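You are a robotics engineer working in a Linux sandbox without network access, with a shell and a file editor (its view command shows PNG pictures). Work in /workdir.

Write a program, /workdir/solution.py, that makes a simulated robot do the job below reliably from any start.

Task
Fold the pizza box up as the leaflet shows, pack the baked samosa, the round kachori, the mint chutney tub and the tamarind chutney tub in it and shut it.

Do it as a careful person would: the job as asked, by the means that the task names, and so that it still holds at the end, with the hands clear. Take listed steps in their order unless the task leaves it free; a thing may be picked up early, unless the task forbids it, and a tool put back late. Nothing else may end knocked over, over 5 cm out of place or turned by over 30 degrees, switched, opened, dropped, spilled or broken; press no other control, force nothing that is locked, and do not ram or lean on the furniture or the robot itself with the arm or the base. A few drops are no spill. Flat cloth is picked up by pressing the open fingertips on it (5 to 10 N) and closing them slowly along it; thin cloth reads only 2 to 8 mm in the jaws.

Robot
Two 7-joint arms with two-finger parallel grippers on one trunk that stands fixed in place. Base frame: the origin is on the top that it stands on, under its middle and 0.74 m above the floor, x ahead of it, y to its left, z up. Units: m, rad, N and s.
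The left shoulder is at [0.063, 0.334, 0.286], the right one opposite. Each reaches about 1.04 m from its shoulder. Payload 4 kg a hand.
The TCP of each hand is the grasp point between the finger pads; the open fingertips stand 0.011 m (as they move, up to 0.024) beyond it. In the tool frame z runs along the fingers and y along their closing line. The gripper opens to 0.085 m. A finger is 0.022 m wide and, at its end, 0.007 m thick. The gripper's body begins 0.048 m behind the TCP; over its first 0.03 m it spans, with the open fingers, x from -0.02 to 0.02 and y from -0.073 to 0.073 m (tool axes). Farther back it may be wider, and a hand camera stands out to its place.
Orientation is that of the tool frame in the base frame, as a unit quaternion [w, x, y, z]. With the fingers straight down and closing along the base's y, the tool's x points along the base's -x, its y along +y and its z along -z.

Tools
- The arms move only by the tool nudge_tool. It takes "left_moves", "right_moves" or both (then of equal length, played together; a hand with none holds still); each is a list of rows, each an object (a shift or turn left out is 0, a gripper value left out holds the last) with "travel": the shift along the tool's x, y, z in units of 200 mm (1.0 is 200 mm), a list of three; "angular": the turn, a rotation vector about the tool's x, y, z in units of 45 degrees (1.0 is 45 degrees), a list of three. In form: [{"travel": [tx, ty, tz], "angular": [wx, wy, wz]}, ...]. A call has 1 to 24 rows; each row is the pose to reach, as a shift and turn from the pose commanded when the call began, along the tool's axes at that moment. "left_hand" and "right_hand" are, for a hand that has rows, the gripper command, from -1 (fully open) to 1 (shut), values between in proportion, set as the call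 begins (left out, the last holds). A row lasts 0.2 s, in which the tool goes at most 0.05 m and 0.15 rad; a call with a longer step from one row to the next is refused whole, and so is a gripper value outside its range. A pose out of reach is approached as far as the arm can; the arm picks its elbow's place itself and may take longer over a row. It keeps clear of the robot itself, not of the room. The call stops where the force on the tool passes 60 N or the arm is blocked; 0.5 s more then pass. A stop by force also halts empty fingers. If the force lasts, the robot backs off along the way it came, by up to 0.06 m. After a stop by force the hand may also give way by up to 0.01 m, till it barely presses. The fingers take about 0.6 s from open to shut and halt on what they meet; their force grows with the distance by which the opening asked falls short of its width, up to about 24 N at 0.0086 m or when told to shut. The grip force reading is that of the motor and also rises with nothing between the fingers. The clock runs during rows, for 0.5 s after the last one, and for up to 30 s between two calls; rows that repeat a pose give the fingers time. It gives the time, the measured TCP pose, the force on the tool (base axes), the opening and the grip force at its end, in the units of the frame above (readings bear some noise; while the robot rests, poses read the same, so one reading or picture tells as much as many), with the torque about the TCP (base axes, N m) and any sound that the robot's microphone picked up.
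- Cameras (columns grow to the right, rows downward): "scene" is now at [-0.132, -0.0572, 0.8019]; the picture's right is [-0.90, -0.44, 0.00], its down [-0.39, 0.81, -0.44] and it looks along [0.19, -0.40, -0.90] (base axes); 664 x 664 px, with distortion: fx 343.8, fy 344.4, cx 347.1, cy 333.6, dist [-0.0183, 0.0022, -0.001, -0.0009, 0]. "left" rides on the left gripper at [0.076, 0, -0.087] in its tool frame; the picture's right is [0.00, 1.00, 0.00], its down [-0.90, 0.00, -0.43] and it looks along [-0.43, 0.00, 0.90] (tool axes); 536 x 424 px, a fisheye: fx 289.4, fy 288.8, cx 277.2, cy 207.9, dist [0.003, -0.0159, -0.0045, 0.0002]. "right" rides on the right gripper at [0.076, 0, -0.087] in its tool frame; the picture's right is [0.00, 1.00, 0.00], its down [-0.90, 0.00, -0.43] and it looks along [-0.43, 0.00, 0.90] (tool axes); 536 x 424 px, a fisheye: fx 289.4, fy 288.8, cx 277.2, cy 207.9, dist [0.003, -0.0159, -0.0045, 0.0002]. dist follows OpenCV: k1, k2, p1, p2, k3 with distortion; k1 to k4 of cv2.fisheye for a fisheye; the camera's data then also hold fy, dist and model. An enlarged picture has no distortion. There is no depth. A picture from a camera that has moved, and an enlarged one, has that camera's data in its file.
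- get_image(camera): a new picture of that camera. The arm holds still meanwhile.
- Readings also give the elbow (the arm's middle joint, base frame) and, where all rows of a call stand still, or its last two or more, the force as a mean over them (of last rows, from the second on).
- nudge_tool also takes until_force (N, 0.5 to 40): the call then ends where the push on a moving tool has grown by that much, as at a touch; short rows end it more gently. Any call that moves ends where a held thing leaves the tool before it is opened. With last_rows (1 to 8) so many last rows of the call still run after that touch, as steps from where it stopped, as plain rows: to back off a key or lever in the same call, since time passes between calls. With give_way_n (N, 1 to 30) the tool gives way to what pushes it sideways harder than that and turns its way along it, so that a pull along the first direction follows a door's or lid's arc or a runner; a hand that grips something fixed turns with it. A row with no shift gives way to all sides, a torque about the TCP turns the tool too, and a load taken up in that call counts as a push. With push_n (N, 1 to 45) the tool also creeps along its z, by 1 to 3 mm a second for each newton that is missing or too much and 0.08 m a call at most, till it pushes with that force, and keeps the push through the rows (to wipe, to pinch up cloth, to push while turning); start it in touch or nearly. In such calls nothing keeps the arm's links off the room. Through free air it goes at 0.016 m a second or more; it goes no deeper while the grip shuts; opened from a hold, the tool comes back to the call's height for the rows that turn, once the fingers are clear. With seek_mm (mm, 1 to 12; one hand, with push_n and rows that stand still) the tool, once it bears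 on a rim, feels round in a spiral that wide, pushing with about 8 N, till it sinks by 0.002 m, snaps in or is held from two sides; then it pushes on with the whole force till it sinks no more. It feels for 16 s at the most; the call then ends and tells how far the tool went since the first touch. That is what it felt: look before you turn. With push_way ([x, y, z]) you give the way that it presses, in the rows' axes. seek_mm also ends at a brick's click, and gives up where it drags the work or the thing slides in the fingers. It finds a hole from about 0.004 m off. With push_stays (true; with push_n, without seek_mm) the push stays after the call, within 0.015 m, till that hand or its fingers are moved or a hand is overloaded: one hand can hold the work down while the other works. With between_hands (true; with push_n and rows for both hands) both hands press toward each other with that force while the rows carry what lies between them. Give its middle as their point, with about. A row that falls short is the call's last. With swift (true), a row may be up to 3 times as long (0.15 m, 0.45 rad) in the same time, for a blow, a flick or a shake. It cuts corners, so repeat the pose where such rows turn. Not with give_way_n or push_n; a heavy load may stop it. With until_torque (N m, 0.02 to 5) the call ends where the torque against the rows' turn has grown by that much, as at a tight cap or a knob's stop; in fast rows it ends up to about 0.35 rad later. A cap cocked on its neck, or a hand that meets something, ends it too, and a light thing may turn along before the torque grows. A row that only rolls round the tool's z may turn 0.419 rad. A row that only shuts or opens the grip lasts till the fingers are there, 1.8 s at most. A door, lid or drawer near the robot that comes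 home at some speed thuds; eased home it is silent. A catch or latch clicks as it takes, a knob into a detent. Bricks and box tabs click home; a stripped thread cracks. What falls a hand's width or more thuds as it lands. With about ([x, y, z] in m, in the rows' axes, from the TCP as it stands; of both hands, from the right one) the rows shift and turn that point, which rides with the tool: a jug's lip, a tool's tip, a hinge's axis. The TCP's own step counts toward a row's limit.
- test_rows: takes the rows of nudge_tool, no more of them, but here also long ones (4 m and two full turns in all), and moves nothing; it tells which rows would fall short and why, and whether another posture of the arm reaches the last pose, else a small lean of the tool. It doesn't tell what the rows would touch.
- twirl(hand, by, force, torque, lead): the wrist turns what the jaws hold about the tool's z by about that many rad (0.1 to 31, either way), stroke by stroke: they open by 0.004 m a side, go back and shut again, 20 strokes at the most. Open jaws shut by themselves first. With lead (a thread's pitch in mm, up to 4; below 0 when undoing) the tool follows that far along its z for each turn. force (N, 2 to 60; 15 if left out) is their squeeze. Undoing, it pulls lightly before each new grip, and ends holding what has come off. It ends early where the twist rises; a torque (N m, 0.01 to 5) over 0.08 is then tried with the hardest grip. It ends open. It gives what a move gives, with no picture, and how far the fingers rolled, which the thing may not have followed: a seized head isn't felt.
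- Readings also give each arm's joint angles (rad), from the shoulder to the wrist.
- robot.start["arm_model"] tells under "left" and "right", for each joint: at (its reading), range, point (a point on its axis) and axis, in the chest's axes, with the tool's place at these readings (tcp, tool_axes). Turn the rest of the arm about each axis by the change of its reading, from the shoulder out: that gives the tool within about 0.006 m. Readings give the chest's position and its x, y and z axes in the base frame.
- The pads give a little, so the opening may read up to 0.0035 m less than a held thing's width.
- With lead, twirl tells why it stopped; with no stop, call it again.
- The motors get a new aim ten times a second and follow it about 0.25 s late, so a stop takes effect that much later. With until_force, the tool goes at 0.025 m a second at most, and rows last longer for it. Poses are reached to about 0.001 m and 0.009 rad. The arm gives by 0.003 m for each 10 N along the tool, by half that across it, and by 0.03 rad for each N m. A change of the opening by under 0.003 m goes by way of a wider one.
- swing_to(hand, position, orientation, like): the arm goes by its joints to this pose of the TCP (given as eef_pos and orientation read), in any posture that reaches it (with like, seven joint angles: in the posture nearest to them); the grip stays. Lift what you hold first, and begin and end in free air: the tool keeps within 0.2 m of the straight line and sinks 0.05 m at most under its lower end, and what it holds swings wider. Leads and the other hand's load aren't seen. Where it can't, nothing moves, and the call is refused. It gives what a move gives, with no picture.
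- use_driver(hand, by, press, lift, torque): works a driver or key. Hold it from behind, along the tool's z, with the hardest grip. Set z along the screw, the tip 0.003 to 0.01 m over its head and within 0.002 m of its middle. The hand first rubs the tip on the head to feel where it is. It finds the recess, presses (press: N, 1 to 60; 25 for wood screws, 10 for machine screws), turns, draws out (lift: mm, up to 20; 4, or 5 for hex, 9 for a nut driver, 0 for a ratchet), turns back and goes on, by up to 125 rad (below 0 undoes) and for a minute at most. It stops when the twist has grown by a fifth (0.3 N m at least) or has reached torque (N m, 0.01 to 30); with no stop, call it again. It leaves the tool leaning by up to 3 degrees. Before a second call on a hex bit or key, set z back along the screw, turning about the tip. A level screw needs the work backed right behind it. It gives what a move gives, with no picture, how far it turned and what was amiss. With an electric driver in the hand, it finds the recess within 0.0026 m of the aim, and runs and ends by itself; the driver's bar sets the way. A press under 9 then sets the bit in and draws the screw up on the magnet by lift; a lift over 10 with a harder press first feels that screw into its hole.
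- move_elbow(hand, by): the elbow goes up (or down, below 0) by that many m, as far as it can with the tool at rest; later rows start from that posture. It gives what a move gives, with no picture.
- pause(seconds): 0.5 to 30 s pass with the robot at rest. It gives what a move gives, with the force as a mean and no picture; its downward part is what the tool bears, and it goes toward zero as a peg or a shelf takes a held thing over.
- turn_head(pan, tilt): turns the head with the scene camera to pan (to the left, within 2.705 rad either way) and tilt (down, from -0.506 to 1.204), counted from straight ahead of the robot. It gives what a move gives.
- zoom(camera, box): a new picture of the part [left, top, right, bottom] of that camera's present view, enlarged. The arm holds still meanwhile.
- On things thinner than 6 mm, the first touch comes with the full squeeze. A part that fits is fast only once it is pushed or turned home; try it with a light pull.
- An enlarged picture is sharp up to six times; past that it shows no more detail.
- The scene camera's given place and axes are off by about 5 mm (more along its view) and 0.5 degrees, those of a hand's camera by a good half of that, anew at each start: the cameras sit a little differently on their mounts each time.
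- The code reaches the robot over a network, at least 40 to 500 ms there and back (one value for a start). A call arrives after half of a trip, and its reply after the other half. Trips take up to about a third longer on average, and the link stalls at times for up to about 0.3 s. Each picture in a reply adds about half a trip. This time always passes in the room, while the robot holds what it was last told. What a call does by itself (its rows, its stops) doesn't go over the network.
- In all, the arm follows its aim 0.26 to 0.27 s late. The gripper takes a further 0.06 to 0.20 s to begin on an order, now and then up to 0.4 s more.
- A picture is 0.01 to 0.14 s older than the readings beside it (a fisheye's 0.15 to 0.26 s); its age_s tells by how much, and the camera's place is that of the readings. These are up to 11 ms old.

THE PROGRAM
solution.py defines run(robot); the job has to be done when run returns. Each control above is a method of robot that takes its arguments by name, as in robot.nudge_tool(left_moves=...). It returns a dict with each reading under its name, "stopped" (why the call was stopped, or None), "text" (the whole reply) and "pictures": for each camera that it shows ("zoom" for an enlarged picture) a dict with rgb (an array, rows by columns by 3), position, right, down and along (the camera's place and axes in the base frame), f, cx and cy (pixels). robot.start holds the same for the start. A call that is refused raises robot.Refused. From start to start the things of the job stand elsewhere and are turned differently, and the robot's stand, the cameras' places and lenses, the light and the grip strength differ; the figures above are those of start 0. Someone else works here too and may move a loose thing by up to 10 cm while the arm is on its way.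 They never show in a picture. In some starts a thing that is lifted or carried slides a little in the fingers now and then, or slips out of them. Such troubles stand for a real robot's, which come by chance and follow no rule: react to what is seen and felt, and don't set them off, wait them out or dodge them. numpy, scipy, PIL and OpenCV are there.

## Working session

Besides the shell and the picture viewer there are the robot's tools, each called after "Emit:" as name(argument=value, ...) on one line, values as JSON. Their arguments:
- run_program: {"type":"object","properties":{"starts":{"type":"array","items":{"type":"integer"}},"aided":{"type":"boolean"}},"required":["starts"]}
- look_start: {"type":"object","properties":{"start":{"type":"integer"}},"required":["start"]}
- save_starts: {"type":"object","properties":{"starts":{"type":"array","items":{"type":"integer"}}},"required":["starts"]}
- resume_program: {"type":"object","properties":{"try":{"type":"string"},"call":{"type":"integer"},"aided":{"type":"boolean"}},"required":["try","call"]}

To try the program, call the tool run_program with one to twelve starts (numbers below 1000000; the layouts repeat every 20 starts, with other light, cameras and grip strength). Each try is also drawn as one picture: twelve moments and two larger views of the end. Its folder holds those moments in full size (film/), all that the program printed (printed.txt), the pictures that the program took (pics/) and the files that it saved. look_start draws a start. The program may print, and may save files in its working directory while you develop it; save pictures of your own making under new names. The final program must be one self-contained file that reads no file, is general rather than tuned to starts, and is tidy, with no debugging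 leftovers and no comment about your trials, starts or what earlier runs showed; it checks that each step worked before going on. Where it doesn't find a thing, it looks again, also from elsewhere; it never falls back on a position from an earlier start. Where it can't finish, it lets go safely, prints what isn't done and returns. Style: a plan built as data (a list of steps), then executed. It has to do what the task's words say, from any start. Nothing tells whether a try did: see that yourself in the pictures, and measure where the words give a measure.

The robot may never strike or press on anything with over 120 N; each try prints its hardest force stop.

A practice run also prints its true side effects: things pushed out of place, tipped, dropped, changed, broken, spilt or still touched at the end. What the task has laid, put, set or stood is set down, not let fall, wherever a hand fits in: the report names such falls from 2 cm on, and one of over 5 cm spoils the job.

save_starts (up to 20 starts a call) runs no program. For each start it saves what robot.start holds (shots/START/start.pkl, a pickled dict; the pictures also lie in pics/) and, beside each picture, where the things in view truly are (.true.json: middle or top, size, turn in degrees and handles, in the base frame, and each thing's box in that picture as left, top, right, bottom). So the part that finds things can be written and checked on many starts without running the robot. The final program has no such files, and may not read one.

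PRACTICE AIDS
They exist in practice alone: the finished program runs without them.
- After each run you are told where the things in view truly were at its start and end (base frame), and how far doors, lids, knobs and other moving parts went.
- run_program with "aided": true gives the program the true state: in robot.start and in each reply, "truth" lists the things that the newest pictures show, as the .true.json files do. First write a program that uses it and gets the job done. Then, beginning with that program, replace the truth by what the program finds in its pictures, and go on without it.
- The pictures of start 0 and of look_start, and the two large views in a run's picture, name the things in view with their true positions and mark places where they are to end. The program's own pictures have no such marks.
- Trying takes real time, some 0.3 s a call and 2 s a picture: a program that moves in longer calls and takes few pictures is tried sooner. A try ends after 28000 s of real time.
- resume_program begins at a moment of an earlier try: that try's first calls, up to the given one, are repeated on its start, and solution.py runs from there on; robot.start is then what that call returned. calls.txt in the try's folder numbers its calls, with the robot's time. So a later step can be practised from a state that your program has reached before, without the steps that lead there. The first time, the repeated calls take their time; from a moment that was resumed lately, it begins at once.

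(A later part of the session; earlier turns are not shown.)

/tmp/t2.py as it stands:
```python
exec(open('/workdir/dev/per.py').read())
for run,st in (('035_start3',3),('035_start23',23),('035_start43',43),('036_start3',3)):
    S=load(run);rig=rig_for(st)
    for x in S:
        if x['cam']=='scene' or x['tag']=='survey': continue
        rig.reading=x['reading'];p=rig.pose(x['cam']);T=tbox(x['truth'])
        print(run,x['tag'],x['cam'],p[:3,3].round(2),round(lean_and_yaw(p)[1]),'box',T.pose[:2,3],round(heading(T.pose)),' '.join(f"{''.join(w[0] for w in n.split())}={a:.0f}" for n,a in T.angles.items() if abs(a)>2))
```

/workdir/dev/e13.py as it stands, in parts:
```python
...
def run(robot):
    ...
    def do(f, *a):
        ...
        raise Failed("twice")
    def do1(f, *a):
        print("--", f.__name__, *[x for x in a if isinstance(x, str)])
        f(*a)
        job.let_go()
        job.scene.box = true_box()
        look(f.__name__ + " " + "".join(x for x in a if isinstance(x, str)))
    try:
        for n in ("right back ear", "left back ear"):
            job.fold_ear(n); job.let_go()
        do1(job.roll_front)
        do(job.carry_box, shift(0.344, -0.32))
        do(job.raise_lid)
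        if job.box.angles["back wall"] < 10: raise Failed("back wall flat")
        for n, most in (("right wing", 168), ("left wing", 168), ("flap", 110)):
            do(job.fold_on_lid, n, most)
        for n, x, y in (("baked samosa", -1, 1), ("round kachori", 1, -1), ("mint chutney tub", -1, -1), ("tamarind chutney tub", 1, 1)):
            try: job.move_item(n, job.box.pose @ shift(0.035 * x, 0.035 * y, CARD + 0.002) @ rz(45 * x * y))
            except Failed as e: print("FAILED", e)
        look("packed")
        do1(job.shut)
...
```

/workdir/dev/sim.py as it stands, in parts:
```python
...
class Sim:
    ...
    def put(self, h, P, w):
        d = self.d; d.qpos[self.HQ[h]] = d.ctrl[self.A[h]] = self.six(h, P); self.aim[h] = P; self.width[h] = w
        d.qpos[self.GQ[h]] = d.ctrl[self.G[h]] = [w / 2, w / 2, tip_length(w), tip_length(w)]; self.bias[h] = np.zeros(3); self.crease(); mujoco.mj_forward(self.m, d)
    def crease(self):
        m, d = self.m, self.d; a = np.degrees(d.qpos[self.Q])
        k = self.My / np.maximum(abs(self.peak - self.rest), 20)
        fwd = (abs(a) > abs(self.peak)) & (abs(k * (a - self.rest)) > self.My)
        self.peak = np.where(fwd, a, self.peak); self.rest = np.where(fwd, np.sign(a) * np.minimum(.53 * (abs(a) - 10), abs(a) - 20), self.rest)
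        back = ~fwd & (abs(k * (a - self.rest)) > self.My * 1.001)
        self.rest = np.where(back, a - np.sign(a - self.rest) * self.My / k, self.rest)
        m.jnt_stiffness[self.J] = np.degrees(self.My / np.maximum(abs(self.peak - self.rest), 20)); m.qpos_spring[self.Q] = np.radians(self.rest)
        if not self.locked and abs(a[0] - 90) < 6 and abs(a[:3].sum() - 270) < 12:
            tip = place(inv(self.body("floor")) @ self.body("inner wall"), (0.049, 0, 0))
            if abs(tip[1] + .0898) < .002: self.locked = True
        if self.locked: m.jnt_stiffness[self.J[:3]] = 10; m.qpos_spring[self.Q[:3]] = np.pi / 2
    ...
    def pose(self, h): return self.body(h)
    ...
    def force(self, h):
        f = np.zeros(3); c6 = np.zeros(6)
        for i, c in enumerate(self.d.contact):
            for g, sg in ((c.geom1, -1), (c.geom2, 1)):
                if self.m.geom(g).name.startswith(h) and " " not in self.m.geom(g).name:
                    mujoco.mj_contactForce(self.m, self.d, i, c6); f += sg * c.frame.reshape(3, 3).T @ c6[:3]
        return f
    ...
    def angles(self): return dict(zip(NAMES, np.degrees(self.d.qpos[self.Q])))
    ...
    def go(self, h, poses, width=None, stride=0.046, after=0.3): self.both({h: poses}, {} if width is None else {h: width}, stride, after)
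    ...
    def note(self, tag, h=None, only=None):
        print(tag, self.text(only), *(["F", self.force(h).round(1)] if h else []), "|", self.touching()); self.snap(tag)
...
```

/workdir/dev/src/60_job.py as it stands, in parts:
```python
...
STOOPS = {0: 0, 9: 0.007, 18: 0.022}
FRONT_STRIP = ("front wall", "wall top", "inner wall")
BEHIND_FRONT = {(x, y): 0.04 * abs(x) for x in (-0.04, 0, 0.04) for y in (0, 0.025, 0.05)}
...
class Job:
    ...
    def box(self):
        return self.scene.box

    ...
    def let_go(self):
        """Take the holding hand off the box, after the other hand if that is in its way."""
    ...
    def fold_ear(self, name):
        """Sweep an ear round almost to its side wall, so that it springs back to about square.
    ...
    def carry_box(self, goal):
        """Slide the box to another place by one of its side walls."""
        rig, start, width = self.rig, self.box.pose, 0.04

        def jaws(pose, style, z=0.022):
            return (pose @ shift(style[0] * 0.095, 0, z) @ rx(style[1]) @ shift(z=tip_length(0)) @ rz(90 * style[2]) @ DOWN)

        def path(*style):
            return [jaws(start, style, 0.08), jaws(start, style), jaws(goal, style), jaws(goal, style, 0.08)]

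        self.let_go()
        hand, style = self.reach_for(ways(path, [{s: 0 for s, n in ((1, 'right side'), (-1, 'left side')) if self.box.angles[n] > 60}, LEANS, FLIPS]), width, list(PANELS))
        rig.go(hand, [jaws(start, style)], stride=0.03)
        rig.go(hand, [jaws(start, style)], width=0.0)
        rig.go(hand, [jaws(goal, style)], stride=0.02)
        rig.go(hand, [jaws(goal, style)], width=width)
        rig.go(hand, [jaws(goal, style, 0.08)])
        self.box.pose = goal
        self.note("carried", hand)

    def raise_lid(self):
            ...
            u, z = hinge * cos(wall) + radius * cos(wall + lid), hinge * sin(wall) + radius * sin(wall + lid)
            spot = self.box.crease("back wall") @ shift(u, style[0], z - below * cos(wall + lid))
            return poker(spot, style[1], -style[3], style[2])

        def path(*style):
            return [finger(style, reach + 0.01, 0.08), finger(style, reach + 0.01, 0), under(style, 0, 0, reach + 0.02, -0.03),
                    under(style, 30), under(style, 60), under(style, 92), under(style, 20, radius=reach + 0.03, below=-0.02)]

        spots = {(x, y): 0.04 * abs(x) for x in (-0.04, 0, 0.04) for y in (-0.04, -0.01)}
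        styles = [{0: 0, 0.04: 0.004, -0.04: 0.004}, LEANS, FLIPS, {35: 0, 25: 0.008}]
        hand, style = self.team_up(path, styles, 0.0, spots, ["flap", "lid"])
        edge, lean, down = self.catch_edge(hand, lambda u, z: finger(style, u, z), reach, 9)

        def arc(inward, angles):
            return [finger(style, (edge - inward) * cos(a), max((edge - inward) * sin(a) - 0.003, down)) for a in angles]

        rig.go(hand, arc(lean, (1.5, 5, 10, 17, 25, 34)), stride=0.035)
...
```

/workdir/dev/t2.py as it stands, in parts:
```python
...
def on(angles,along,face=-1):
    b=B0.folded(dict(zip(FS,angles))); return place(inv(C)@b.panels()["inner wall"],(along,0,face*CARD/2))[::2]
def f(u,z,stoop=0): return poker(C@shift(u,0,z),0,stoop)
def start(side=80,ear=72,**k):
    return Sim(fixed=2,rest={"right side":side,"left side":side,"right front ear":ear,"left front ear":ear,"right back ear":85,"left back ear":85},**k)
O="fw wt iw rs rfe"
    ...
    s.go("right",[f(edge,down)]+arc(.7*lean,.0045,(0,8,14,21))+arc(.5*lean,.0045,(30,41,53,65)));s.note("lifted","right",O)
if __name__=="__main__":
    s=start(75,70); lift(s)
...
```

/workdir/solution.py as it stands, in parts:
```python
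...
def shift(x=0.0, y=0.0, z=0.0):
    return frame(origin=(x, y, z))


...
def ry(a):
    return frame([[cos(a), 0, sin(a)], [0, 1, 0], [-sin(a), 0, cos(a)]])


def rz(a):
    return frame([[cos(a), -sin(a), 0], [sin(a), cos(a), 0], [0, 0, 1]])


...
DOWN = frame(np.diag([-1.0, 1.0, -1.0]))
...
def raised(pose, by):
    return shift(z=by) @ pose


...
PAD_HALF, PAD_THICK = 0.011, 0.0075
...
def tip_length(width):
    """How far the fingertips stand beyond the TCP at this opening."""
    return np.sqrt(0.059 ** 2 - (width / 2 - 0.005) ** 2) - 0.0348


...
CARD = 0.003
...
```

```bash
cd /workdir; cut -c1-250 runs/038_start3/printed.txt | head -62; tail -2 runs/038_start3/printed.txt | cut -c1-80;  grep -i -E "click|sound|thud" runs/038_start3/log.txt | head
```

```text
T0 1797980636.658495
  test_rows says no
  team ('left', ((30, 0), 1)) holder [ 0.046 -0.072  0.005] [-0.14  0.21  0.97] cpu 1.0
314s swept: rs=80 rfe=81 rbe=165 ls=85 lfe=81 lbe=85 | off [0. 0.] 0.0 tilt 0 F [-0.5  0.2 -0.1] H 39.0 w 0.0 
318s released: rs=80 rfe=81 rbe=98 ls=85 lfe=81 lbe=85 | off [0. 0.] 0.0 tilt 0 F [-0.3  0.6  0.1] H 39.3 w 0.0 
  team ('left', ((20, 0), 1)) holder [ 0.045 -0.071  0.005] [-0.13  0.22  0.97] cpu 0.5
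340s swept: rs=80 rfe=81 rbe=98 ls=76 lfe=81 lbe=169 | off [1. 0.] 0.0 tilt 0 F [ 1.2 -0.1 -0.1] H 36.6 w 0.0 
344s released: rs=80 rfe=81 rbe=98 ls=77 lfe=81 lbe=100 | off [1. 0.] 0.0 tilt 0 F [-1.  -0.6  0.7] H 37.7 w 0.0 
-- roll_front
  team ('right', (0, 0, 0, 1)) holder [0.041 0.041 0.009] [-0.01  0.62  0.78] cpu 0.5
357s caught: rs=83 rfe=81 rbe=82 ls=77 lfe=81 lbe=100 | off [ 2. -1.] 0.0 tilt 0 F [ -1.5 -11.7   5. ] H 40.3 w 0.0002 0.1077 0.0087 -0.0029 
360s scrubbed: rs=83 rfe=81 rbe=82 ls=77 lfe=81 lbe=100 | off [ 2. -1.] 0.0 tilt 0 F [-2.4  0.4  8.6] H 40.9 w 0.0002 
363s lifted: fw=51 wt=15 iw=13 rs=83 rfe=82 rbe=82 ls=77 lfe=81 lbe=100 | off [ 3. -1.] 0.0 tilt 0 F [ 1.2 -2.9  3. ] H 40.9 w 0.0002 
369s braced: fw=89 wt=70 iw=96 rs=88 rfe=90 rbe=80 ls=88 lfe=90 lbe=100 | off [ 2.2361 -1.7504] 0.0 tilt 0 F [ 1.2  2.4 -0.8] H 41.0 w 0.0002 [-0.5 -9.1 41. ] -0.0175 
370s floor: fw=89 wt=70 iw=102 rs=88 rfe=90 rbe=80 ls=88 lfe=90 lbe=100 | off [ 2.2361 -1.7504] 0.0 tilt 0 F [-0.5  3.6 -1.7] H 40.3 w 0.0002 -0.0129 
372s (-26, 13): fw=90 wt=70 iw=108 rs=88 rfe=90 rbe=80 ls=88 lfe=90 lbe=100 | off [ 3.2361 -1.8504] 0.0 tilt 0 F [ 0.8 11.  -2.8] H 40.3 w 0.0002 [-1.1 -9.1 40.3] -0.0074 
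374s back: fw=50 wt=39 iw=58 rs=88 rfe=86 rbe=80 ls=88 lfe=86 lbe=100 | off [ 3.2239 -1.9086] 0.0 tilt 0 F [-0.1  0.7 -0.1] H 40.8 w 0.0002 
377s on top: fw=27 wt=48 iw=79 rs=89 rfe=83 rbe=80 ls=89 lfe=83 lbe=100 | off [ 3.1703 -1.8348] 0.0 tilt 0 F [-1.9 -0.6  9.6] H 26.3 w 0.0002 0.0535 
379s pressed: fw=26 wt=48 iw=79 rs=89 rfe=83 rbe=80 ls=89 lfe=83 lbe=100 | off [ 3.1703 -1.8348] 0.0 tilt 0 F [-1.6  0.2 17.6] H 25.7 w 0.0002 0.0528 
380s released: fw=37 wt=38 iw=58 rs=89 rfe=84 rbe=80 ls=89 lfe=84 lbe=100 | off [ 3.1703 -1.8348] 0.0 tilt 0 F [-0.1 -0.2 -0.8] H 27.1 w 0.0002 
388s looked: fw=38 wt=38 iw=58 rs=89 rfe=84 rbe=80 ls=89 lfe=84 lbe=100 | off [0. 0.] 0.0 tilt 0 
-- carry_box
400s carried: fw=38 wt=38 iw=58 rs=89 rfe=84 rbe=80 ls=90 lfe=86 lbe=100 | off [-4. -4.] 0.0 tilt 0 F [ 0.3 -0.5 -0.6] H 0.0 w 0.0401 
410s looked: fw=38 wt=38 iw=58 rs=89 rfe=84 rbe=80 ls=90 lfe=86 lbe=100 | off [0. 0.] 0.0 tilt 0 
-- raise_lid
  test_rows says no
  team ('left', (0.04, 12, 1, 35)) holder [ 0.046 -0.034  0.005] [-0.14 -0.22  0.96] cpu 0.6
430s caught: fw=38 wt=38 iw=58 rs=89 rfe=84 rbe=80 ls=90 lfe=86 lbe=100 | off [0. 0.] 0.0 tilt 0 F [ 1.  11.6  2.5] H 37.6 w 0.0 0.2253 0.0059 -0.0044 
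432s scrubbed: fw=38 wt=38 iw=58 l=32 f=7 rs=89 rfe=84 rbe=80 ls=90 lfe=86 lbe=100 | off [0. 0.] 0.0 tilt 0 F [-4.5 11.1  6.4] H 38.0 w 0.0 
434s off: fw=38 wt=38 iw=58 l=32 rs=89 rfe=84 rbe=80 ls=90 lfe=86 lbe=100 | off [ 0. -1.] 0.0 tilt 0 F [-0.2 -0.4  0.1] H 37.6 w 0.0 
438s lifting: fw=38 wt=38 iw=58 l=37 f=2 rs=87 rfe=83 rbe=81 ls=90 lfe=86 lbe=100 | off [ 0. -1.] 0.0 tilt 0 F [-0.3  0.5 -0.4] H 37.5 w 0.0 
441s up: fw=38 wt=38 iw=58 l=40 f=2 rs=87 rfe=82 rbe=88 ls=90 lfe=86 lbe=100 | off [ 0. -1.] 0.0 tilt 0 F [-0.3  1.3  0.1] H 37.7 w 0.0 
445s released: fw=38 wt=38 iw=58 bw=26 l=40 rs=87 rfe=82 rbe=88 ls=90 lfe=86 lbe=100 | off [ 0. -1.] 0.0 tilt 0 F [0.3 0.2 0.3] H 38.5 w 0.0 
451s looked: fw=38 wt=38 iw=58 bw=26 l=16 rs=87 rfe=82 rbe=88 ls=90 lfe=86 lbe=100 | off [0. 0.] 0.0 tilt 0 
-- fold_on_lid right wing
  team ('right', (-0.01, 0, 0, 1)) holder [-0.007  0.208  0.079] [-0.74 -0.37  0.56] cpu 0.5
463s rocked: fw=38 wt=38 iw=58 bw=19 l=5 rs=87 rfe=82 rbe=88 ls=90 lfe=86 lbe=99 | off [ 0.     -7.1328] 0.0 tilt 24 F [ 0.1 -0.5 -0.1] H 42.6 w 0.0002 
468s caught: fw=38 wt=38 iw=58 bw=19 l=5 rs=87 rfe=82 rbe=88 rw=3 ls=90 lfe=86 lbe=99 | off [ 0.     -7.1328] 0.0 tilt 24 F [16.6 -1.   0.1] H 41.8 w 0.0002 0.041 0.0129 -0.0045 
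471s scrubbed: fw=38 wt=38 iw=58 bw=19 l=5 rs=87 rfe=82 rbe=88 rw=9 ls=90 lfe=86 lbe=99 | off [ 0.     -7.1328] 0.0 tilt 24 F [ 0.4  0.4 -0.1] H 42.5 w 0.0002 
474s lifted: fw=38 wt=38 iw=58 bw=19 l=5 rs=87 rfe=82 rbe=88 rw=66 ls=90 lfe=86 lbe=99 | off [ 0.     -7.1328] 0.0 tilt 24 F [5.9 1.2 0.7] H 42.9 w 0.0002 
483s crushed: fw=38 wt=38 iw=58 bw=19 l=5 rs=87 rfe=82 rbe=88 rw=172 ls=90 lfe=86 lbe=99 | off [ 0.     -7.1328] 0.0 tilt 24 F [-2.4 -2.8 14.8] H 43.1 w 0.0002 
486s released: fw=38 wt=38 iw=58 bw=19 l=5 rs=87 rfe=82 rbe=88 rw=102 ls=90 lfe=86 lbe=99 | off [ 0.     -7.1328] 0.0 tilt 24 F [-0.9  0.4  0.8] H 43.4 w 0.0002 
492s looked: fw=38 wt=38 iw=58 bw=18 l=9 rs=87 rfe=82 rbe=88 rw=102 ls=90 lfe=86 lbe=99 | off [0. 0.] 0.0 tilt 0 
-- fold_on_lid left wing
  team ('right', (0.01, 0, 0, 1)) holder [0.008 0.219 0.058] [ 0.73 -0.26  0.64] cpu 0.8
511s rocked: fw=38 wt=38 iw=58 bw=18 l=4 rs=87 rfe=82 rbe=88 rw=100 ls=90 lfe=86 lbe=99 | off [-1.      1.0499] 0.0 tilt 22 F [0.6 0.4 0. ] H 41.3 w 0.0002 
515s caught: fw=38 wt=38 iw=58 bw=18 l=4 rs=87 rfe=82 rbe=88 rw=100 ls=90 lfe=86 lbe=99 | off [-1.      1.0499] 0.0 tilt 22 F [-20.9   4.2   6.7] H 41.7 w 0.0002 0.0423 0.0092 -0.002 
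518s scrubbed: fw=38 wt=38 iw=58 bw=18 l=4 rs=87 rfe=82 rbe=88 rw=100 ls=90 lfe=86 lbe=99 lw=6 | off [3.     0.0499] 0.0 tilt 22 F [ 0.6 -0.4  0.8] H 42.2 w 0.0002 
520s lifted: fw=38 wt=38 iw=58 bw=18 l=4 rs=87 rfe=82 rbe=88 rw=100 ls=90 lfe=86 lbe=99 lw=64 | off [3.     0.0499] 0.0 tilt 22 F [-6.7  1.5  2.7] H 41.5 w 0.0002 
528s crushed: fw=38 wt=38 iw=58 bw=18 l=4 rs=87 rfe=82 rbe=88 rw=100 ls=90 lfe=86 lbe=99 lw=172 | off [3.     0.0499] 0.0 tilt 22 F [-0.6 -2.4 11.7] H 40.7 w 0.0002 
532s released: fw=38 wt=38 iw=58 bw=18 l=4 rs=87 rfe=82 rbe=88 rw=100 ls=90 lfe=86 lbe=99 lw=101 | off [3.     0.0499] 0.0 tilt 22 F [ 0.3  0.  -0.3] H 42.2 w 0.0002 
541s looked: fw=38 wt=38 iw=58 bw=17 l=7 rs=87 rfe=82 rbe=88 rw=100 ls=90 lfe=86 lbe=99 lw=101 | off [0. 0.] 0.0 tilt 0 
-- fold_on_lid flap
  team ('left', (0.0, 0, 0, 1)) holder [-0.021  0.224  0.056] [ 0.63 -0.59  0.5 ] cpu 1.2
565s rocked: fw=38 wt=38 iw=58 bw=17 l=3 rs=87 rfe=82 rbe=88 rw=100 ls=90 lfe=86 lbe=99 lw=101 | off [0.     1.0848] 0.0 tilt 20 F [-0.5  0.5  0.1] H 39.2 w 0.0 
568s caught: fw=38 wt=38 iw=58 bw=17 l=3 rs=87 rfe=82 rbe=88 rw=100 ls=90 lfe=86 lbe=99 lw=101 | off [0.     1.0848] 0.0 tilt 20 F [-0.4 16.2 11.5] H 38.7 w 0.0 0.0436 0.0099 -0.0044 
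571s scrubbed: fw=38 wt=38 iw=58 bw=17 l=2 f=6 rs=87 rfe=82 rbe=88 rw=100 ls=90 lfe=86 lbe=99 lw=101 | off [0.     1.0848] 0.0 tilt 19 F [-1.5 -0.9  4. ] H 38.9 w 0.0 
574s lifted: fw=38 wt=38 iw=58 bw=17 l=2 f=69 rs=87 rfe=82 rbe=88 rw=100 ls=90 lfe=86 lbe=99 lw=101 | off [0.     0.0848] 0.0 tilt 19 F [-0.3  4.7  2.3] H 37.9 w 0.0 
575s crushed: fw=38 wt=38 iw=58 bw=17 l=2 f=110 rs=87 rfe=82 rbe=88 rw=100 ls=90 lfe=86 lbe=99 lw=101 | off [0.     0.0848] 0.0 tilt 19 F [-2.3  2.5  0.7] H 38.4 w 0.0 
578s released: fw=38 wt=38 iw=58 bw=17 l=2 f=54 rs=87 rfe=82 rbe=88 rw=100 ls=90 lfe=86 lbe=99 lw=101 | off [0.     0.0848] 0.0 tilt 19 F [-0.9 -0.4 -0.1] H 39.0 w 0.0 
588s looked: fw=38 wt=38 iw=58 bw=17 l=5 f=54 rs=87 rfe=82 rbe=88 rw=100 ls=90 lfe=86 lbe=99 lw=101 | off [0. 0.] 0.0 tilt 0 
598s lifted: fw=38 wt=38 iw=58 bw=17 l=5 f=54 rs=87 rfe=82 rbe=88 rw=100 ls=90 lfe=86 lbe=99 lw=101 | off [0. 0.] 0.0 tilt 0 F [ 0.  -0.4  0.1] H 0.2 w 0.0498 0.0498 
760s end: fw=36 wt=38 iw=58 bw=15 l=5 f=53 rs=87 rfe=82 rbe=88 rw=100 ls=88 lfe=
T1 1797981842.9278536
```

```bash
cd /workdir; for r in 036_start3 037_start3 038_start3; do ls -l --time-style=full-iso runs/$r | awk '{print $7,$9}' | cut -c1-8,19- | tr '\n' ' '; echo; done; ls -l --time-style=full-iso runs/038_start3/film | awk '{print $7}' | cut -c1-8 | tr '\n' ' '; echo; awk '$1>300 && $1<382' runs/038_start3/log.txt | sed 's/ q \[[^]]*\]//' | cut -c1-150
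```

```text
  00:00:00 calls.txt 21:17:49 film 00:00:00 film.png 21:16:57 log.txt 21:17:00 pics 21:17:00 printed.txt 21:16:59 shots.pkl 20:57:07 solution.py 
  00:00:00 calls.txt 22:46:53 film 00:00:00 film.png 22:46:06 log.txt 22:46:08 pics 22:46:08 printed.txt 22:46:08 shots.pkl 22:24:00 solution.py 
  00:00:00 calls.txt 23:24:50 film 00:00:00 film.png 23:23:57 log.txt 23:24:02 pics 23:24:02 printed.txt 23:24:00 shots.pkl 23:03:54 solution.py 
 00:00:00 00:00:00 00:00:00 00:00:00 00:00:00 00:00:00 00:00:00 00:00:00 00:00:00 00:00:00 00:00:00 00:00:00 
302.7 rt6.2 nudge l n15  tip [ 75.1 129.9  14.6] F [-0.9 -0.2  0.8] O [-3.2  1.5 39.1] w 0.0 
306.3 rt7.0 nudge l n15  tip [65.3 61.8 13.1] F [0.5 0.3 0.1] O [-2.4  0.4 39.1] w 0.0 
307.1 rt1.8 nudge l n1  tip [71.7 59.5 14. ] F [-0.6  1.5  0.7] O [-2.6  0.5 39.6] w 0.0 
313.7 rt10.8 pause r n0  tip [ 46.  -71.6   5. ] F [-2.6  0.  39. ] O [-0.5  0.2 -0.1] w 0.0002 
317.5 rt9.0 nudge l n15  tip [ 62.9 124.4  85.7] F [-0.3  0.6  0.1] O [-3.2  1.3 39.3] w 0.0 
319.2 rt2.7 nudge r n5  tip [ 47.9 -70.2  80.1] F [-0.3  0.4  0. ] O [-0.1  0.2  0.5] w 0.0002 
320.6 rt2.2 nudge r n1  tip [ 47.8 -70.   79.6] F [ 0.4 -0.1  0.6] O [0.  0.3 0.5] w 0.0002 
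322.5 rt3.5 nudge r n7  tip [ 45.1 -70.7   4.8] F [-5.2 -2.8 38.1] O [ 1.  -0.5 -1.5] w 0.0002 
325.2 rt5.7 nudge l n6  tip [-141.8  100.1   84. ] F [-0.6 -0.1  0.5] O [-4.8 -2.9 37.7] w 0.0 
329.5 rt9.1 nudge l n15  tip [-75.5 130.6  11.9] F [-0.6 -0.2  0.8] O [-5.3 -1.5 37.6] w 0.0 
333.1 rt8.2 nudge l n15  tip [-66.3  62.7  11. ] F [0.8 0.6 0.8] O [-4.6 -2.4 38.5] w 0.0 
333.9 rt1.9 nudge l n1  tip [-72.8  58.3  11.2] F [-0.3  0.   0.2] O [-5.2 -2.7 37.4] w 0.0 
340.5 rt12.3 pause r n0  tip [ 45.8 -70.6   4.8] F [-4.3 -2.7 36.6] O [ 1.2 -0.1 -0.1] w 0.0002 
344.2 rt8.4 nudge l n15  tip [-66.4 123.1  83.2] F [-1.  -0.6  0.7] O [-4.5 -2.6 37.7] w 0.0 
345.7 rt2.7 nudge r n4  tip [ 46.1 -70.5  80.7] F [-0.2 -0.8 -0.3] O [-0.7 -0.1  0.8] w 0.0002 
348.0 rt4.0 nudge l n6  tip [40.5 41.8 85.5] F [-0.3 -0.5  1.3] O [-0.1  0.1 -0.6] w 0.0 
349.9 rt4.2 nudge l n7  tip [40.  41.1  9. ] F [-1.2  4.5 16.4] O [-0.1  0.9  0.4] w 0.0 
351.1 rt2.8 nudge l n3  tip [40.  41.1  8.8] F [-5.4  5.7 41.5] O [-0.1 -0.1  1.5] w 0.0 
353.2 rt4.9 nudge r n6  tip [   0.1 -226.3   80.7] F [ 1.   0.  -0.8] O [-4.6  5.8 41.2] w 0.0002 
355.2 rt4.6 nudge r n7  tip [   0.  -225.    -0.1] F [1.  0.9 4.1] O [-4.6  5.7 39.4] w 0.0002 
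356.8 rt4.0 nudge r n5  tip [  -0.4 -215.5    0.1] F [ -1.5 -11.7   5. ] O [-4.5  7.  40.3] w 0.0002 
360.1 rt8.1 nudge r n13  tip [  -1.9 -221.5   -0.1] F [-2.4  0.4  8.6] O [-4.8  5.4 40.9] w 0.0002 
362.6 rt6.6 nudge r n9  tip [  -0.8 -154.1   92.4] F [ 1.2 -2.9  3. ] O [-4.2  6.  40.9] w 0.0002 
366.1 rt9.7 nudge r n14  tip [ -0.9 -39.6  36.8] F [-0.2 -0.4  3.2] O [-4.  6. 40.] w 0.0002 
367.6 rt4.3 nudge r n5  tip [ -2.3 -64.1   6.9] F [1.4 3.4 0.1] O [-4.4  5.8 40.2] w 0.0002 
368.6 rt2.8 nudge l n2  tip [38.2 44.5  9.3] F [  0.1 -15.3  31.2] O [ 0.4  2.9 -0.5] w 0.0 
369.4 rt2.3 nudge l n1  tip [38.3 44.6  9.1] F [-0.5 -9.1 41. ] O [ 1.2  2.4 -0.8] w 0.0 
370.3 rt2.1 nudge r n1  tip [ -1.7 -70.9   6.4] F [-0.5  3.6 -1.7] O [-1.4 -8.6 40.3] w 0.0002 
371.6 rt3.6 nudge r n3  tip [ -2.9 -76.2  13.9] F [ 0.8 11.  -2.8] O [-1.1 -9.1 40.3] w 0.0002 
373.5 rt5.0 nudge r n6  tip [ -3.7 -68.5  77.2] F [-0.1  0.7 -0.1] O [-1.1 -8.3 40.8] w 0.0002 
374.6 rt2.6 nudge l n2  tip [38.3 42.7  9.1] F [ 1.4 -1.8 33.1] O [ 0.4  0.5 -0.5] w 0.0 
375.4 rt1.9 nudge l n1  tip [38.3 42.7  9.1] F [ 0.7 -2.9 26.8] O [0.2 0.  0.2] w 0.0 
377.2 rt4.8 nudge r n6  tip [ -2.2 -92.5  53.5] F [-1.9 -0.6  9.6] O [ 0.7 -2.  26.3] w 0.0002 
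378.1 rt1.9 nudge r n1  tip [ -2.2 -92.7  53. ] F [-1.8  0.  17.5] O [ 1.2 -2.3 26.4] w 0.0002 
379.1 rt2.3 pause r n0  tip [ -2.2 -92.7  52.8] F [-1.6  0.2 17.6] O [ 1.2 -1.6 25.7] w 0.0002 
380.4 rt3.4 nudge r n3  tip [ -2.5 -91.4 120.7] F [-0.1 -0.2 -0.8] O [ 2.4 -2.7 27.1] w 0.0002 
```

View /workdir/runs/038_start3/film.png

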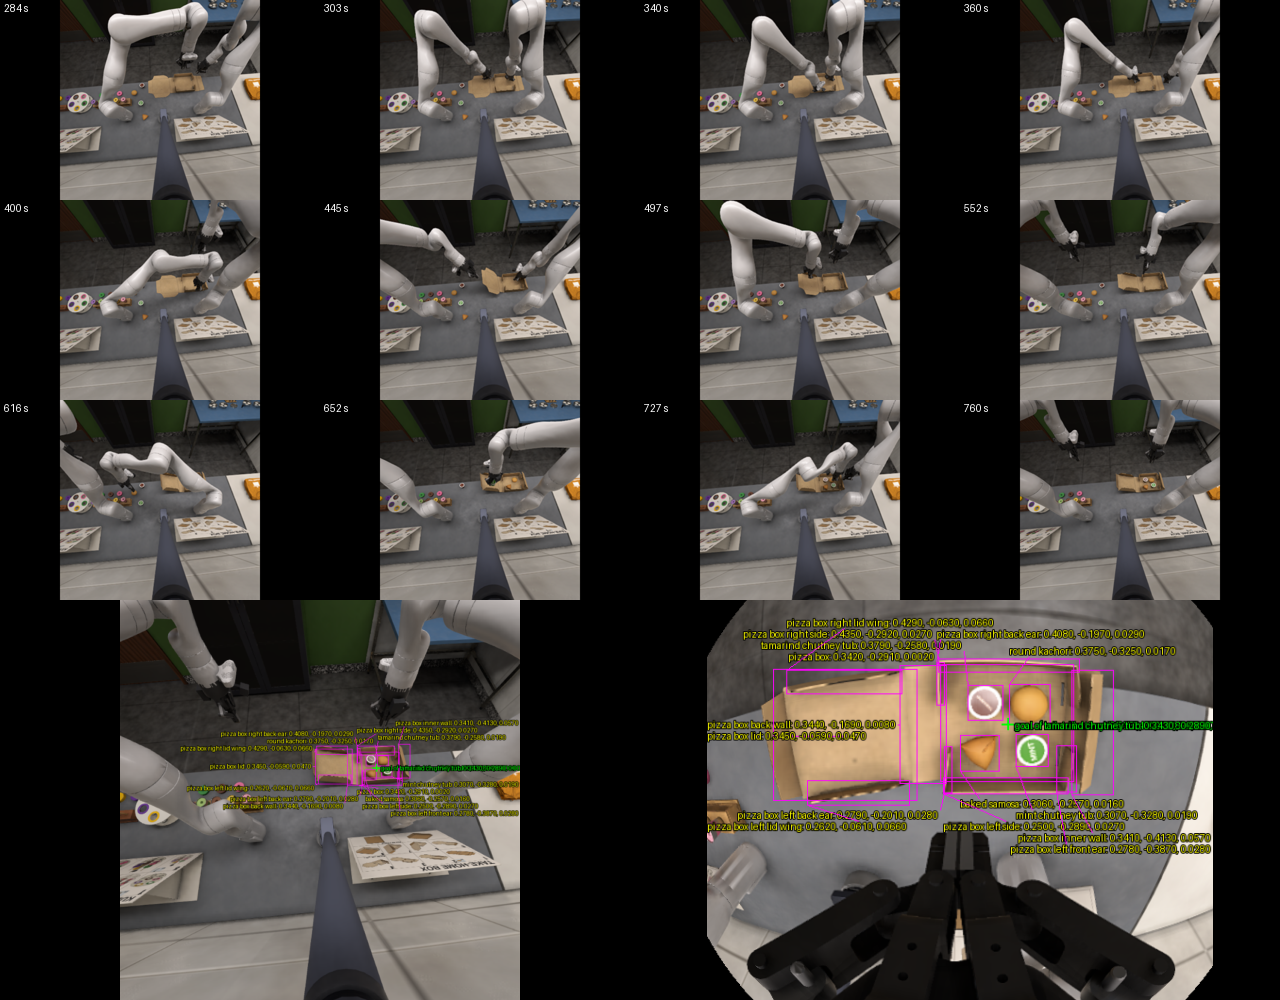

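```bash
cd /workdir
cd dev; python3 - <<'EOF'
s=open('sim.py').read()
s=s.replace("if not self.locked and abs(a[0] - 90) < 6 and abs(a[:3].sum() - 270) < 12:","if not self.locked and abs(a[0] - 90) < 6 and abs(a[:3].sum() - 270) < 12 and a[1] > 82:")
open('sim.py','w').write(s)
EOF
cat > t20.py <<'EOF'
# roll for any side angle; success = stays after release, then top press locks
from t2 import *
import sys
from multiprocessing import Pool
def holder(x,y,az=0,tilt=20): return shift(x,y,CARD)@rz(az)@ry(tilt)@DOWN@shift(PAD_HALF,0,-tip_length(0))
def trial(a):
    name,side,seed=a; H,T=PATHS[name]
    r=np.random.default_rng(seed); off=r.normal(0,.001,2); mu=r.uniform(.55,.75)
    rest={"right side":side+r.uniform(-3,3),"left side":side+r.uniform(-3,3),"right front ear":81,"left front ear":81,"right back ear":95,"left back ear":95}
    retry=name.startswith("re")
    if retry: rest.update({"front wall":45,"wall top":r.uniform(38,53),"inner wall":r.uniform(35,58)})
    s=Sim(rest=rest,mu=mu,pad_mu=r.uniform(.55,.75),err=.0007,seed=seed,now={} if retry else {"front wall":54,"wall top":14,"inner wall":10})
    for i in (0,1): a_=s.A["left"][i]; s.m.actuator_gainprm[a_,0]=1150; s.m.actuator_biasprm[a_,1]=-1150
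    Hh=holder(0,.04,-90,25); s.put("left",raised(Hh,.001),0)
    s.put("right",f(.05,.1) if retry else f(*on((53,14,10),.04)),0)
    s.go("left",[raised(Hh,-.02)],stride=.01)
    P=lambda p,c=0:f((p[0])/1000+off[0]+c,p[1]/1000+off[1])
    s.go("right",[P(p) for p in H],stride=.012)
    s.go("right",[P(p) for p in T[:2]],stride=.012); a0="%.0f"%s.angles["wall top"]
    y0=s.pose("left")[1,3]
    s.go("left",[shift(y=10/1150)@s.aim["left"]],stride=.006); Fm=0
    c=lambda:y0-s.pose("left")[1,3]
    for p in T[2:]:
        s.go("right",[P(p,c())],stride=.005); Fm=max(Fm,s.force("right")[1])
        if -(s.pose("right")[1,3]+.0965)+.011-c()>-.0105 and s.force("right")[1]>8: break
    if DOWN_: s.go("right",[P((-24,p[1]),c()),P((-24,4),c())],stride=.005)
    s.go("right",[P((-30,8 if DOWN_ else p[1]-5),c()),P((-40,30),c()),P((-40,75),c())],stride=.02)
    stay=s.angles["front wall"]>85
    return "%d %s F%2.0f %2.0f"%(stay,a0,Fm,s.angles["wall top"])
H0=[(12,90),(-20,92),(-38,82),(-44,64),(-50,46),(-68,36),(-56,18)]
H1=[(12,90),(-20,92),(-36,80),(-34,64),(-28,54),(-28,49),(-40,47),(-50,43),(-68,36),(-56,18)]
H2=[(12,90),(-20,92),(-36,80),(-36,64),(-33,54),(-33,45),(-42,40),(-54,34),(-64,28),(-56,18)]
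HR=[(25,62),(13,65),(0,68),(-20,66),(-28,56),(-28,49),(-40,47),(-50,43),(-64,32),(-56,18)]
T0=[(-47,9),(-42,5),(-35,5),(-26,13),(-20,17),(-14,20),(-9,22),(-4,24)]
PATHS=dict(old=(H0,T0),near=(H1,T0),near2=(H2,T0),re=(HR,T0))
DOWN_=int(sys.argv[1])
if __name__=="__main__":
  with Pool(2) as p:
    for n in PATHS:
      for side in (77,83,90): print(n,side," | ".join(p.map(trial,[(n,side,k) for k in range(8)])),flush=True)
EOF
(python3 t20.py 0; python3 t20.py 1) > /tmp/t20.txt 2>&1 &
cd /workdir; grep -n " 35[0-9]\.[0-9] s" runs/037_start3/calls.txt
python3 - <<'EOF'
p='/workdir/dev/e13.py';s=open(p).read()
s=s.replace('''        do1(job.roll_front)
        do(job.carry_box, shift(0.344, -0.32))
''','''        job.box.angles.update(dict.fromkeys(FRONT_STRIP, 90.0))
''')
s=s.replace('''            job.fold_ear(n); job.let_go()''','''            job.fold_ear(n); job.let_go(); job.note("off")''')
open(p,'w').write(s)
p='/workdir/dev/src/60_job.py';s=open(p).read()
s=s.replace('''spots = {(x, y): 0.04 * abs(x) for x in (-0.04, 0, 0.04) for y in (-0.04, -0.01)}''','''spots = {(x, y): 0.04 * abs(x) for x in (-0.04, 0, 0.04) for y in (-0.04, -0.01)}''')
open(p,'w').write(s)
EOF
cat dev/src/[0125-6]*.py dev/aid.py dev/truescene.py dev/e13.py > solution.py; python3 -m py_compile solution.py; sed -n '/^    try:$/,$p' dev/e13.py | tail -24
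```

```text
193:193 351.1 s nudge_tool
194:194 354.1 s nudge_tool
195:195 355.2 s pause
196:196 355.3 s get_image
197:197 358.6 s nudge_tool
    try:
        for n in ("right back ear", "left back ear"):
            job.fold_ear(n); job.let_go(); job.note("off")
        job.box.angles.update(dict.fromkeys(FRONT_STRIP, 90.0))
        do(job.raise_lid)
        if job.box.angles["back wall"] < 10: raise Failed("back wall flat")
        for n, most in (("right wing", 168), ("left wing", 168), ("flap", 110)):
            do(job.fold_on_lid, n, most)
        for n, x, y in (("baked samosa", -1, 1), ("round kachori", 1, -1), ("mint chutney tub", -1, -1), ("tamarind chutney tub", 1, 1)):
            try: job.move_item(n, job.box.pose @ shift(0.035 * x, 0.035 * y, CARD + 0.002) @ rz(45 * x * y))
            except Failed as e: print("FAILED", e)
        look("packed")
        do1(job.shut)
        job.rig.call("pause", seconds=5); snap(job, "later", "left"); snap(job, "later", "right"); snap(job, "later", "scene")
    except Failed as e:
        print("FAILED", e)
    finally:
        pickle.dump(SHOTS, open("shots.pkl", "wb"))
    job.let_go()
    job.note("end", "right")
    print("T1", time.time())
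```

Emit:
resume_program(try="037_start3", call=196, aided=true)

```text
start 3: the program ran to its end; ended at 752 s after 231 calls; force stops 0; side effects: none; picture: runs/039_start3/film.png
truly, at the start (base frame, m): pizza box middle [0.246, -0.214, 0.002], turned -4.0 degrees; baked samosa middle [0.037, 0.167, 0.013], turned -169.0 degrees; pizza box inside top [0.246, -0.212, 0.003], turned -4.0 degrees; round kachori middle [0.287, 0.276, 0.014], turned 102.0 degrees; mint chutney tub middle [0.167, 0.204, 0.016], turned -11.0 degrees; tamarind chutney tub middle [0.356, 0.193, 0.016], turned -114.0 degrees; pizza box right lid wing middle [0.369, 0.021, 0.002], turned to 0.0 degrees (shut 90.0, open 0.0); pizza box right back ear middle [0.371, -0.1, 0.002], turned to 0.0 degrees (shut 90.0, open 0.0); pizza box lid middle [0.262, 0.025, 0.002], turned to 0.0 degrees (shut 90.0, open 0.0); pizza box back wall middle [0.254, -0.092, 0.002], turned to -0.0 degrees (shut 90.0, open 0.0); pizza box lid flap middle [0.27, 0.137, 0.002], turned to 0.0 degrees (shut 90.0, open 0.0); pizza box right side middle [0.363, -0.222, 0.002], turned to 0.0 degrees (shut 90.0, open 0.0); pizza box left lid wing middle [0.156, 0.036, 0.002], turned to 0.0 degrees (shut 90.0, open 0.0); pizza box left back ear middle [0.137, -0.084, 0.002], turned to 0.0 degrees (shut 90.0, open 0.0); pink cone lid middle [0.295, 0.425, 0.01], turned 90.0 degrees; brown cone lid middle [0.295, 0.515, 0.01], turned 90.0 degrees
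truly, at the end (base frame, m): baked samosa middle [0.036, 0.167, 0.013], turned -168.0 degrees; pizza box inside top [0.339, -0.328, 0.003], turned 3.0 degrees; pizza box lid middle [0.338, -0.324, 0.049], turned to 93.7 degrees (shut 90.0, open 0.0); pizza box back wall middle [0.334, -0.233, 0.027], turned to 88.4 degrees (shut 90.0, open 0.0); pizza box left lid wing middle [0.255, -0.331, 0.029], turned to 100.7 degrees (shut 90.0, open 0.0); pizza box right lid wing middle [0.422, -0.322, 0.029], turned to 99.5 degrees (shut 90.0, open 0.0); pizza box wall top middle [0.344, -0.423, 0.052], turned to 93.0 degrees (shut 90.0, open 0.0); pizza box left side middle [0.247, -0.335, 0.027], turned to 89.6 degrees (shut 90.0, open 0.0); pizza box right side middle [0.43, -0.325, 0.027], turned to 89.6 degrees (shut 90.0, open 0.0); pizza box inner wall middle [0.343, -0.42, 0.027], turned to 86.2 degrees (shut 90.0, open 0.0); pizza box front wall middle [0.344, -0.427, 0.027], turned to 89.5 degrees (shut 90.0, open 0.0); rose kulfi cone middle [0.19, 0.34, 0.056], turned 90.0 degrees; pink cone lid middle [0.295, 0.425, 0.01], turned 90.0 degrees; mango kulfi cone middle [0.19, 0.405, 0.056], turned 90.0 degrees; chocolate kulfi cone middle [0.19, 0.47, 0.056], turned 90.0 degrees; brown cone lid middle [0.295, 0.515, 0.01], turned 90.0 degrees
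truly, parts that move: pizza box right lid wing turns from 90 (shut) to 0 (open) degrees: 0 at the start, 0 to 172 on the way, 99.5 at the end; pizza box right back ear turns from 90 (shut) to 0 (open) degrees: 0 at the start, 0 to 171 on the way, 90.4 at the end; pizza box lid turns from 90 (shut) to 0 (open) degrees: 0 at the start, -0.1 to 94 on the way, 93.7 at the end; pizza box back wall turns from 90 (shut) to 0 (open) degrees: -0 at the start, -0 to 90.5 on the way, 88.4 at the end; pizza box lid flap turns from 90 (shut) to 0 (open) degrees: 0 at the start, -0.1 to 120.3 on the way, 86.2 at the end; pizza box right side turns from 90 (shut) to 0 (open) degrees: 0 at the start, 0 to 90 on the way, 89.6 at the end; pizza box left lid wing turns from 90 (shut) to 0 (open) degrees: 0 at the start, 0 to 172 on the way, 100.7 at the end; pizza box left back ear turns from 90 (shut) to 0 (open) degrees: 0 at the start, 0 to 156.2 on the way, 90.1 at the end
F [0.  0.1 0.4] H -0.1 w 0.0622 [0.0368 0.0331 0.021 ] 
resync left [ 0.0064 -0.0019  0.0031]
690s looked: fw=90 wt=93 iw=86 bw=18 l=8 f=53 rs=90 rfe=90 rbe=101 rw=100 ls=90 lfe=90 lbe=91 lw=101 | off [-0.  0.] -0.0 tilt 0 
-- shut
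  shut left (0, 0, 1) (0, -20, 1)
resync left [-0.0054  0.0019 -0.0011]
705s 58: fw=90 wt=93 iw=86 bw=18 l=18 f=54 rs=90 rfe=90 rbe=101 rw=100 ls=90 lfe=90 lbe=91 lw=101 | off [-0.157  -2.9959] -0.0 tilt 0 F [-0.6 -1.   0.3] H -0.9 w 0.0001 
705s 58: fw=90 wt=93 iw=86 bw=18 l=18 f=54 rs=90 rfe=90 rbe=101 rw=100 ls=90 lfe=90 lbe=91 lw=101 | off [-0.157  -2.9959] -0.0 tilt 0 F [-0.8  0.  -0.9] H 0.3 w 0.0002 
708s upright: fw=90 wt=93 iw=86 bw=86 l=32 f=54 rs=90 rfe=90 rbe=101 rw=100 ls=90 lfe=90 lbe=91 lw=101 | off [-0.157  -2.9959] -0.0 tilt 0 F [-0.1  0.7 -0.3] H 1.2 w 0.0002 
708s upright: fw=90 wt=93 iw=86 bw=86 l=32 f=54 rs=90 rfe=90 rbe=101 rw=100 ls=90 lfe=90 lbe=91 lw=101 | off [-0.157  -2.9959] -0.0 tilt 0 F [-0.4  0.   1.2] H -0.3 w 0.0001 
712s down: fw=90 wt=93 iw=86 bw=90 l=68 f=53 rs=90 rfe=90 rbe=101 rw=100 ls=90 lfe=90 lbe=91 lw=101 | off [-0.157  -2.9959] -0.0 tilt 0 F [0.  0.7 0.9] H -1.2 w 0.0002 
715s tucked: fw=90 wt=93 iw=86 bw=90 l=66 f=116 rs=90 rfe=90 rbe=101 rw=100 ls=90 lfe=90 lbe=91 lw=101 | off [-0.2093 -3.9945] -0.0 tilt 0 F [ 0.5 -2.1 -0.7] H 4.5 w 0.0001 
716s 166: fw=90 wt=93 iw=86 bw=90 l=73 f=120 rs=90 rfe=90 rbe=101 rw=100 ls=90 lfe=90 lbe=91 lw=101 | off [ 0.7893 -4.0469] -0.0 tilt 0 F [0.3 1.7 3.6] H -0.8 w 0.0002 
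718s 171: fw=90 wt=93 iw=86 bw=90 l=78 f=119 rs=90 rfe=90 rbe=101 rw=100 ls=90 lfe=90 lbe=91 lw=101 | off [ 0.7893 -4.0469] -0.0 tilt 0 F [0.7 2.2 4.5] H -0.7 w 0.0002 
720s 176: fw=90 wt=93 iw=86 bw=89 l=84 f=105 rs=90 rfe=90 rbe=101 rw=100 ls=90 lfe=90 lbe=91 lw=101 | off [ 0.7893 -4.0469] -0.0 tilt 0 F [-0.7  4.4  7.2] H 0.3 w 0.0002 
730s pressed: fw=90 wt=93 iw=86 bw=90 l=92 f=88 rs=90 rfe=90 rbe=101 rw=100 ls=90 lfe=90 lbe=91 lw=101 | off [ 0.7893 -4.0469] -0.0 tilt 0 F [ 0.6  0.7 11. ] H 0.5 w 0.0002 
732s shut: fw=90 wt=93 iw=86 bw=88 l=94 f=86 rs=90 rfe=90 rbe=101 rw=100 ls=90 lfe=90 lbe=91 lw=101 | off [ 0.7893 -4.0469] -0.0 tilt 0 F [-0.1 -0.4 -1. ] H -0.6 w 0.0002 
743s looked: fw=90 wt=93 iw=86 bw=88 l=94 f=86 rs=90 rfe=90 rbe=90 rw=100 ls=90 lfe=90 lbe=90 lw=101 | off [0. 0.] -0.0 tilt 0 
752s end: fw=90 wt=93 iw=86 bw=88 l=94 f=86 rs=90 rfe=90 rbe=90 rw=100 ls=90 lfe=90 lbe=90 lw=101 | off [0. 0.] -0.0 tilt 0 F [-0.3  0.  -0.3] H -0.4 w 0.0001 
T1 1797986559.7153716
```

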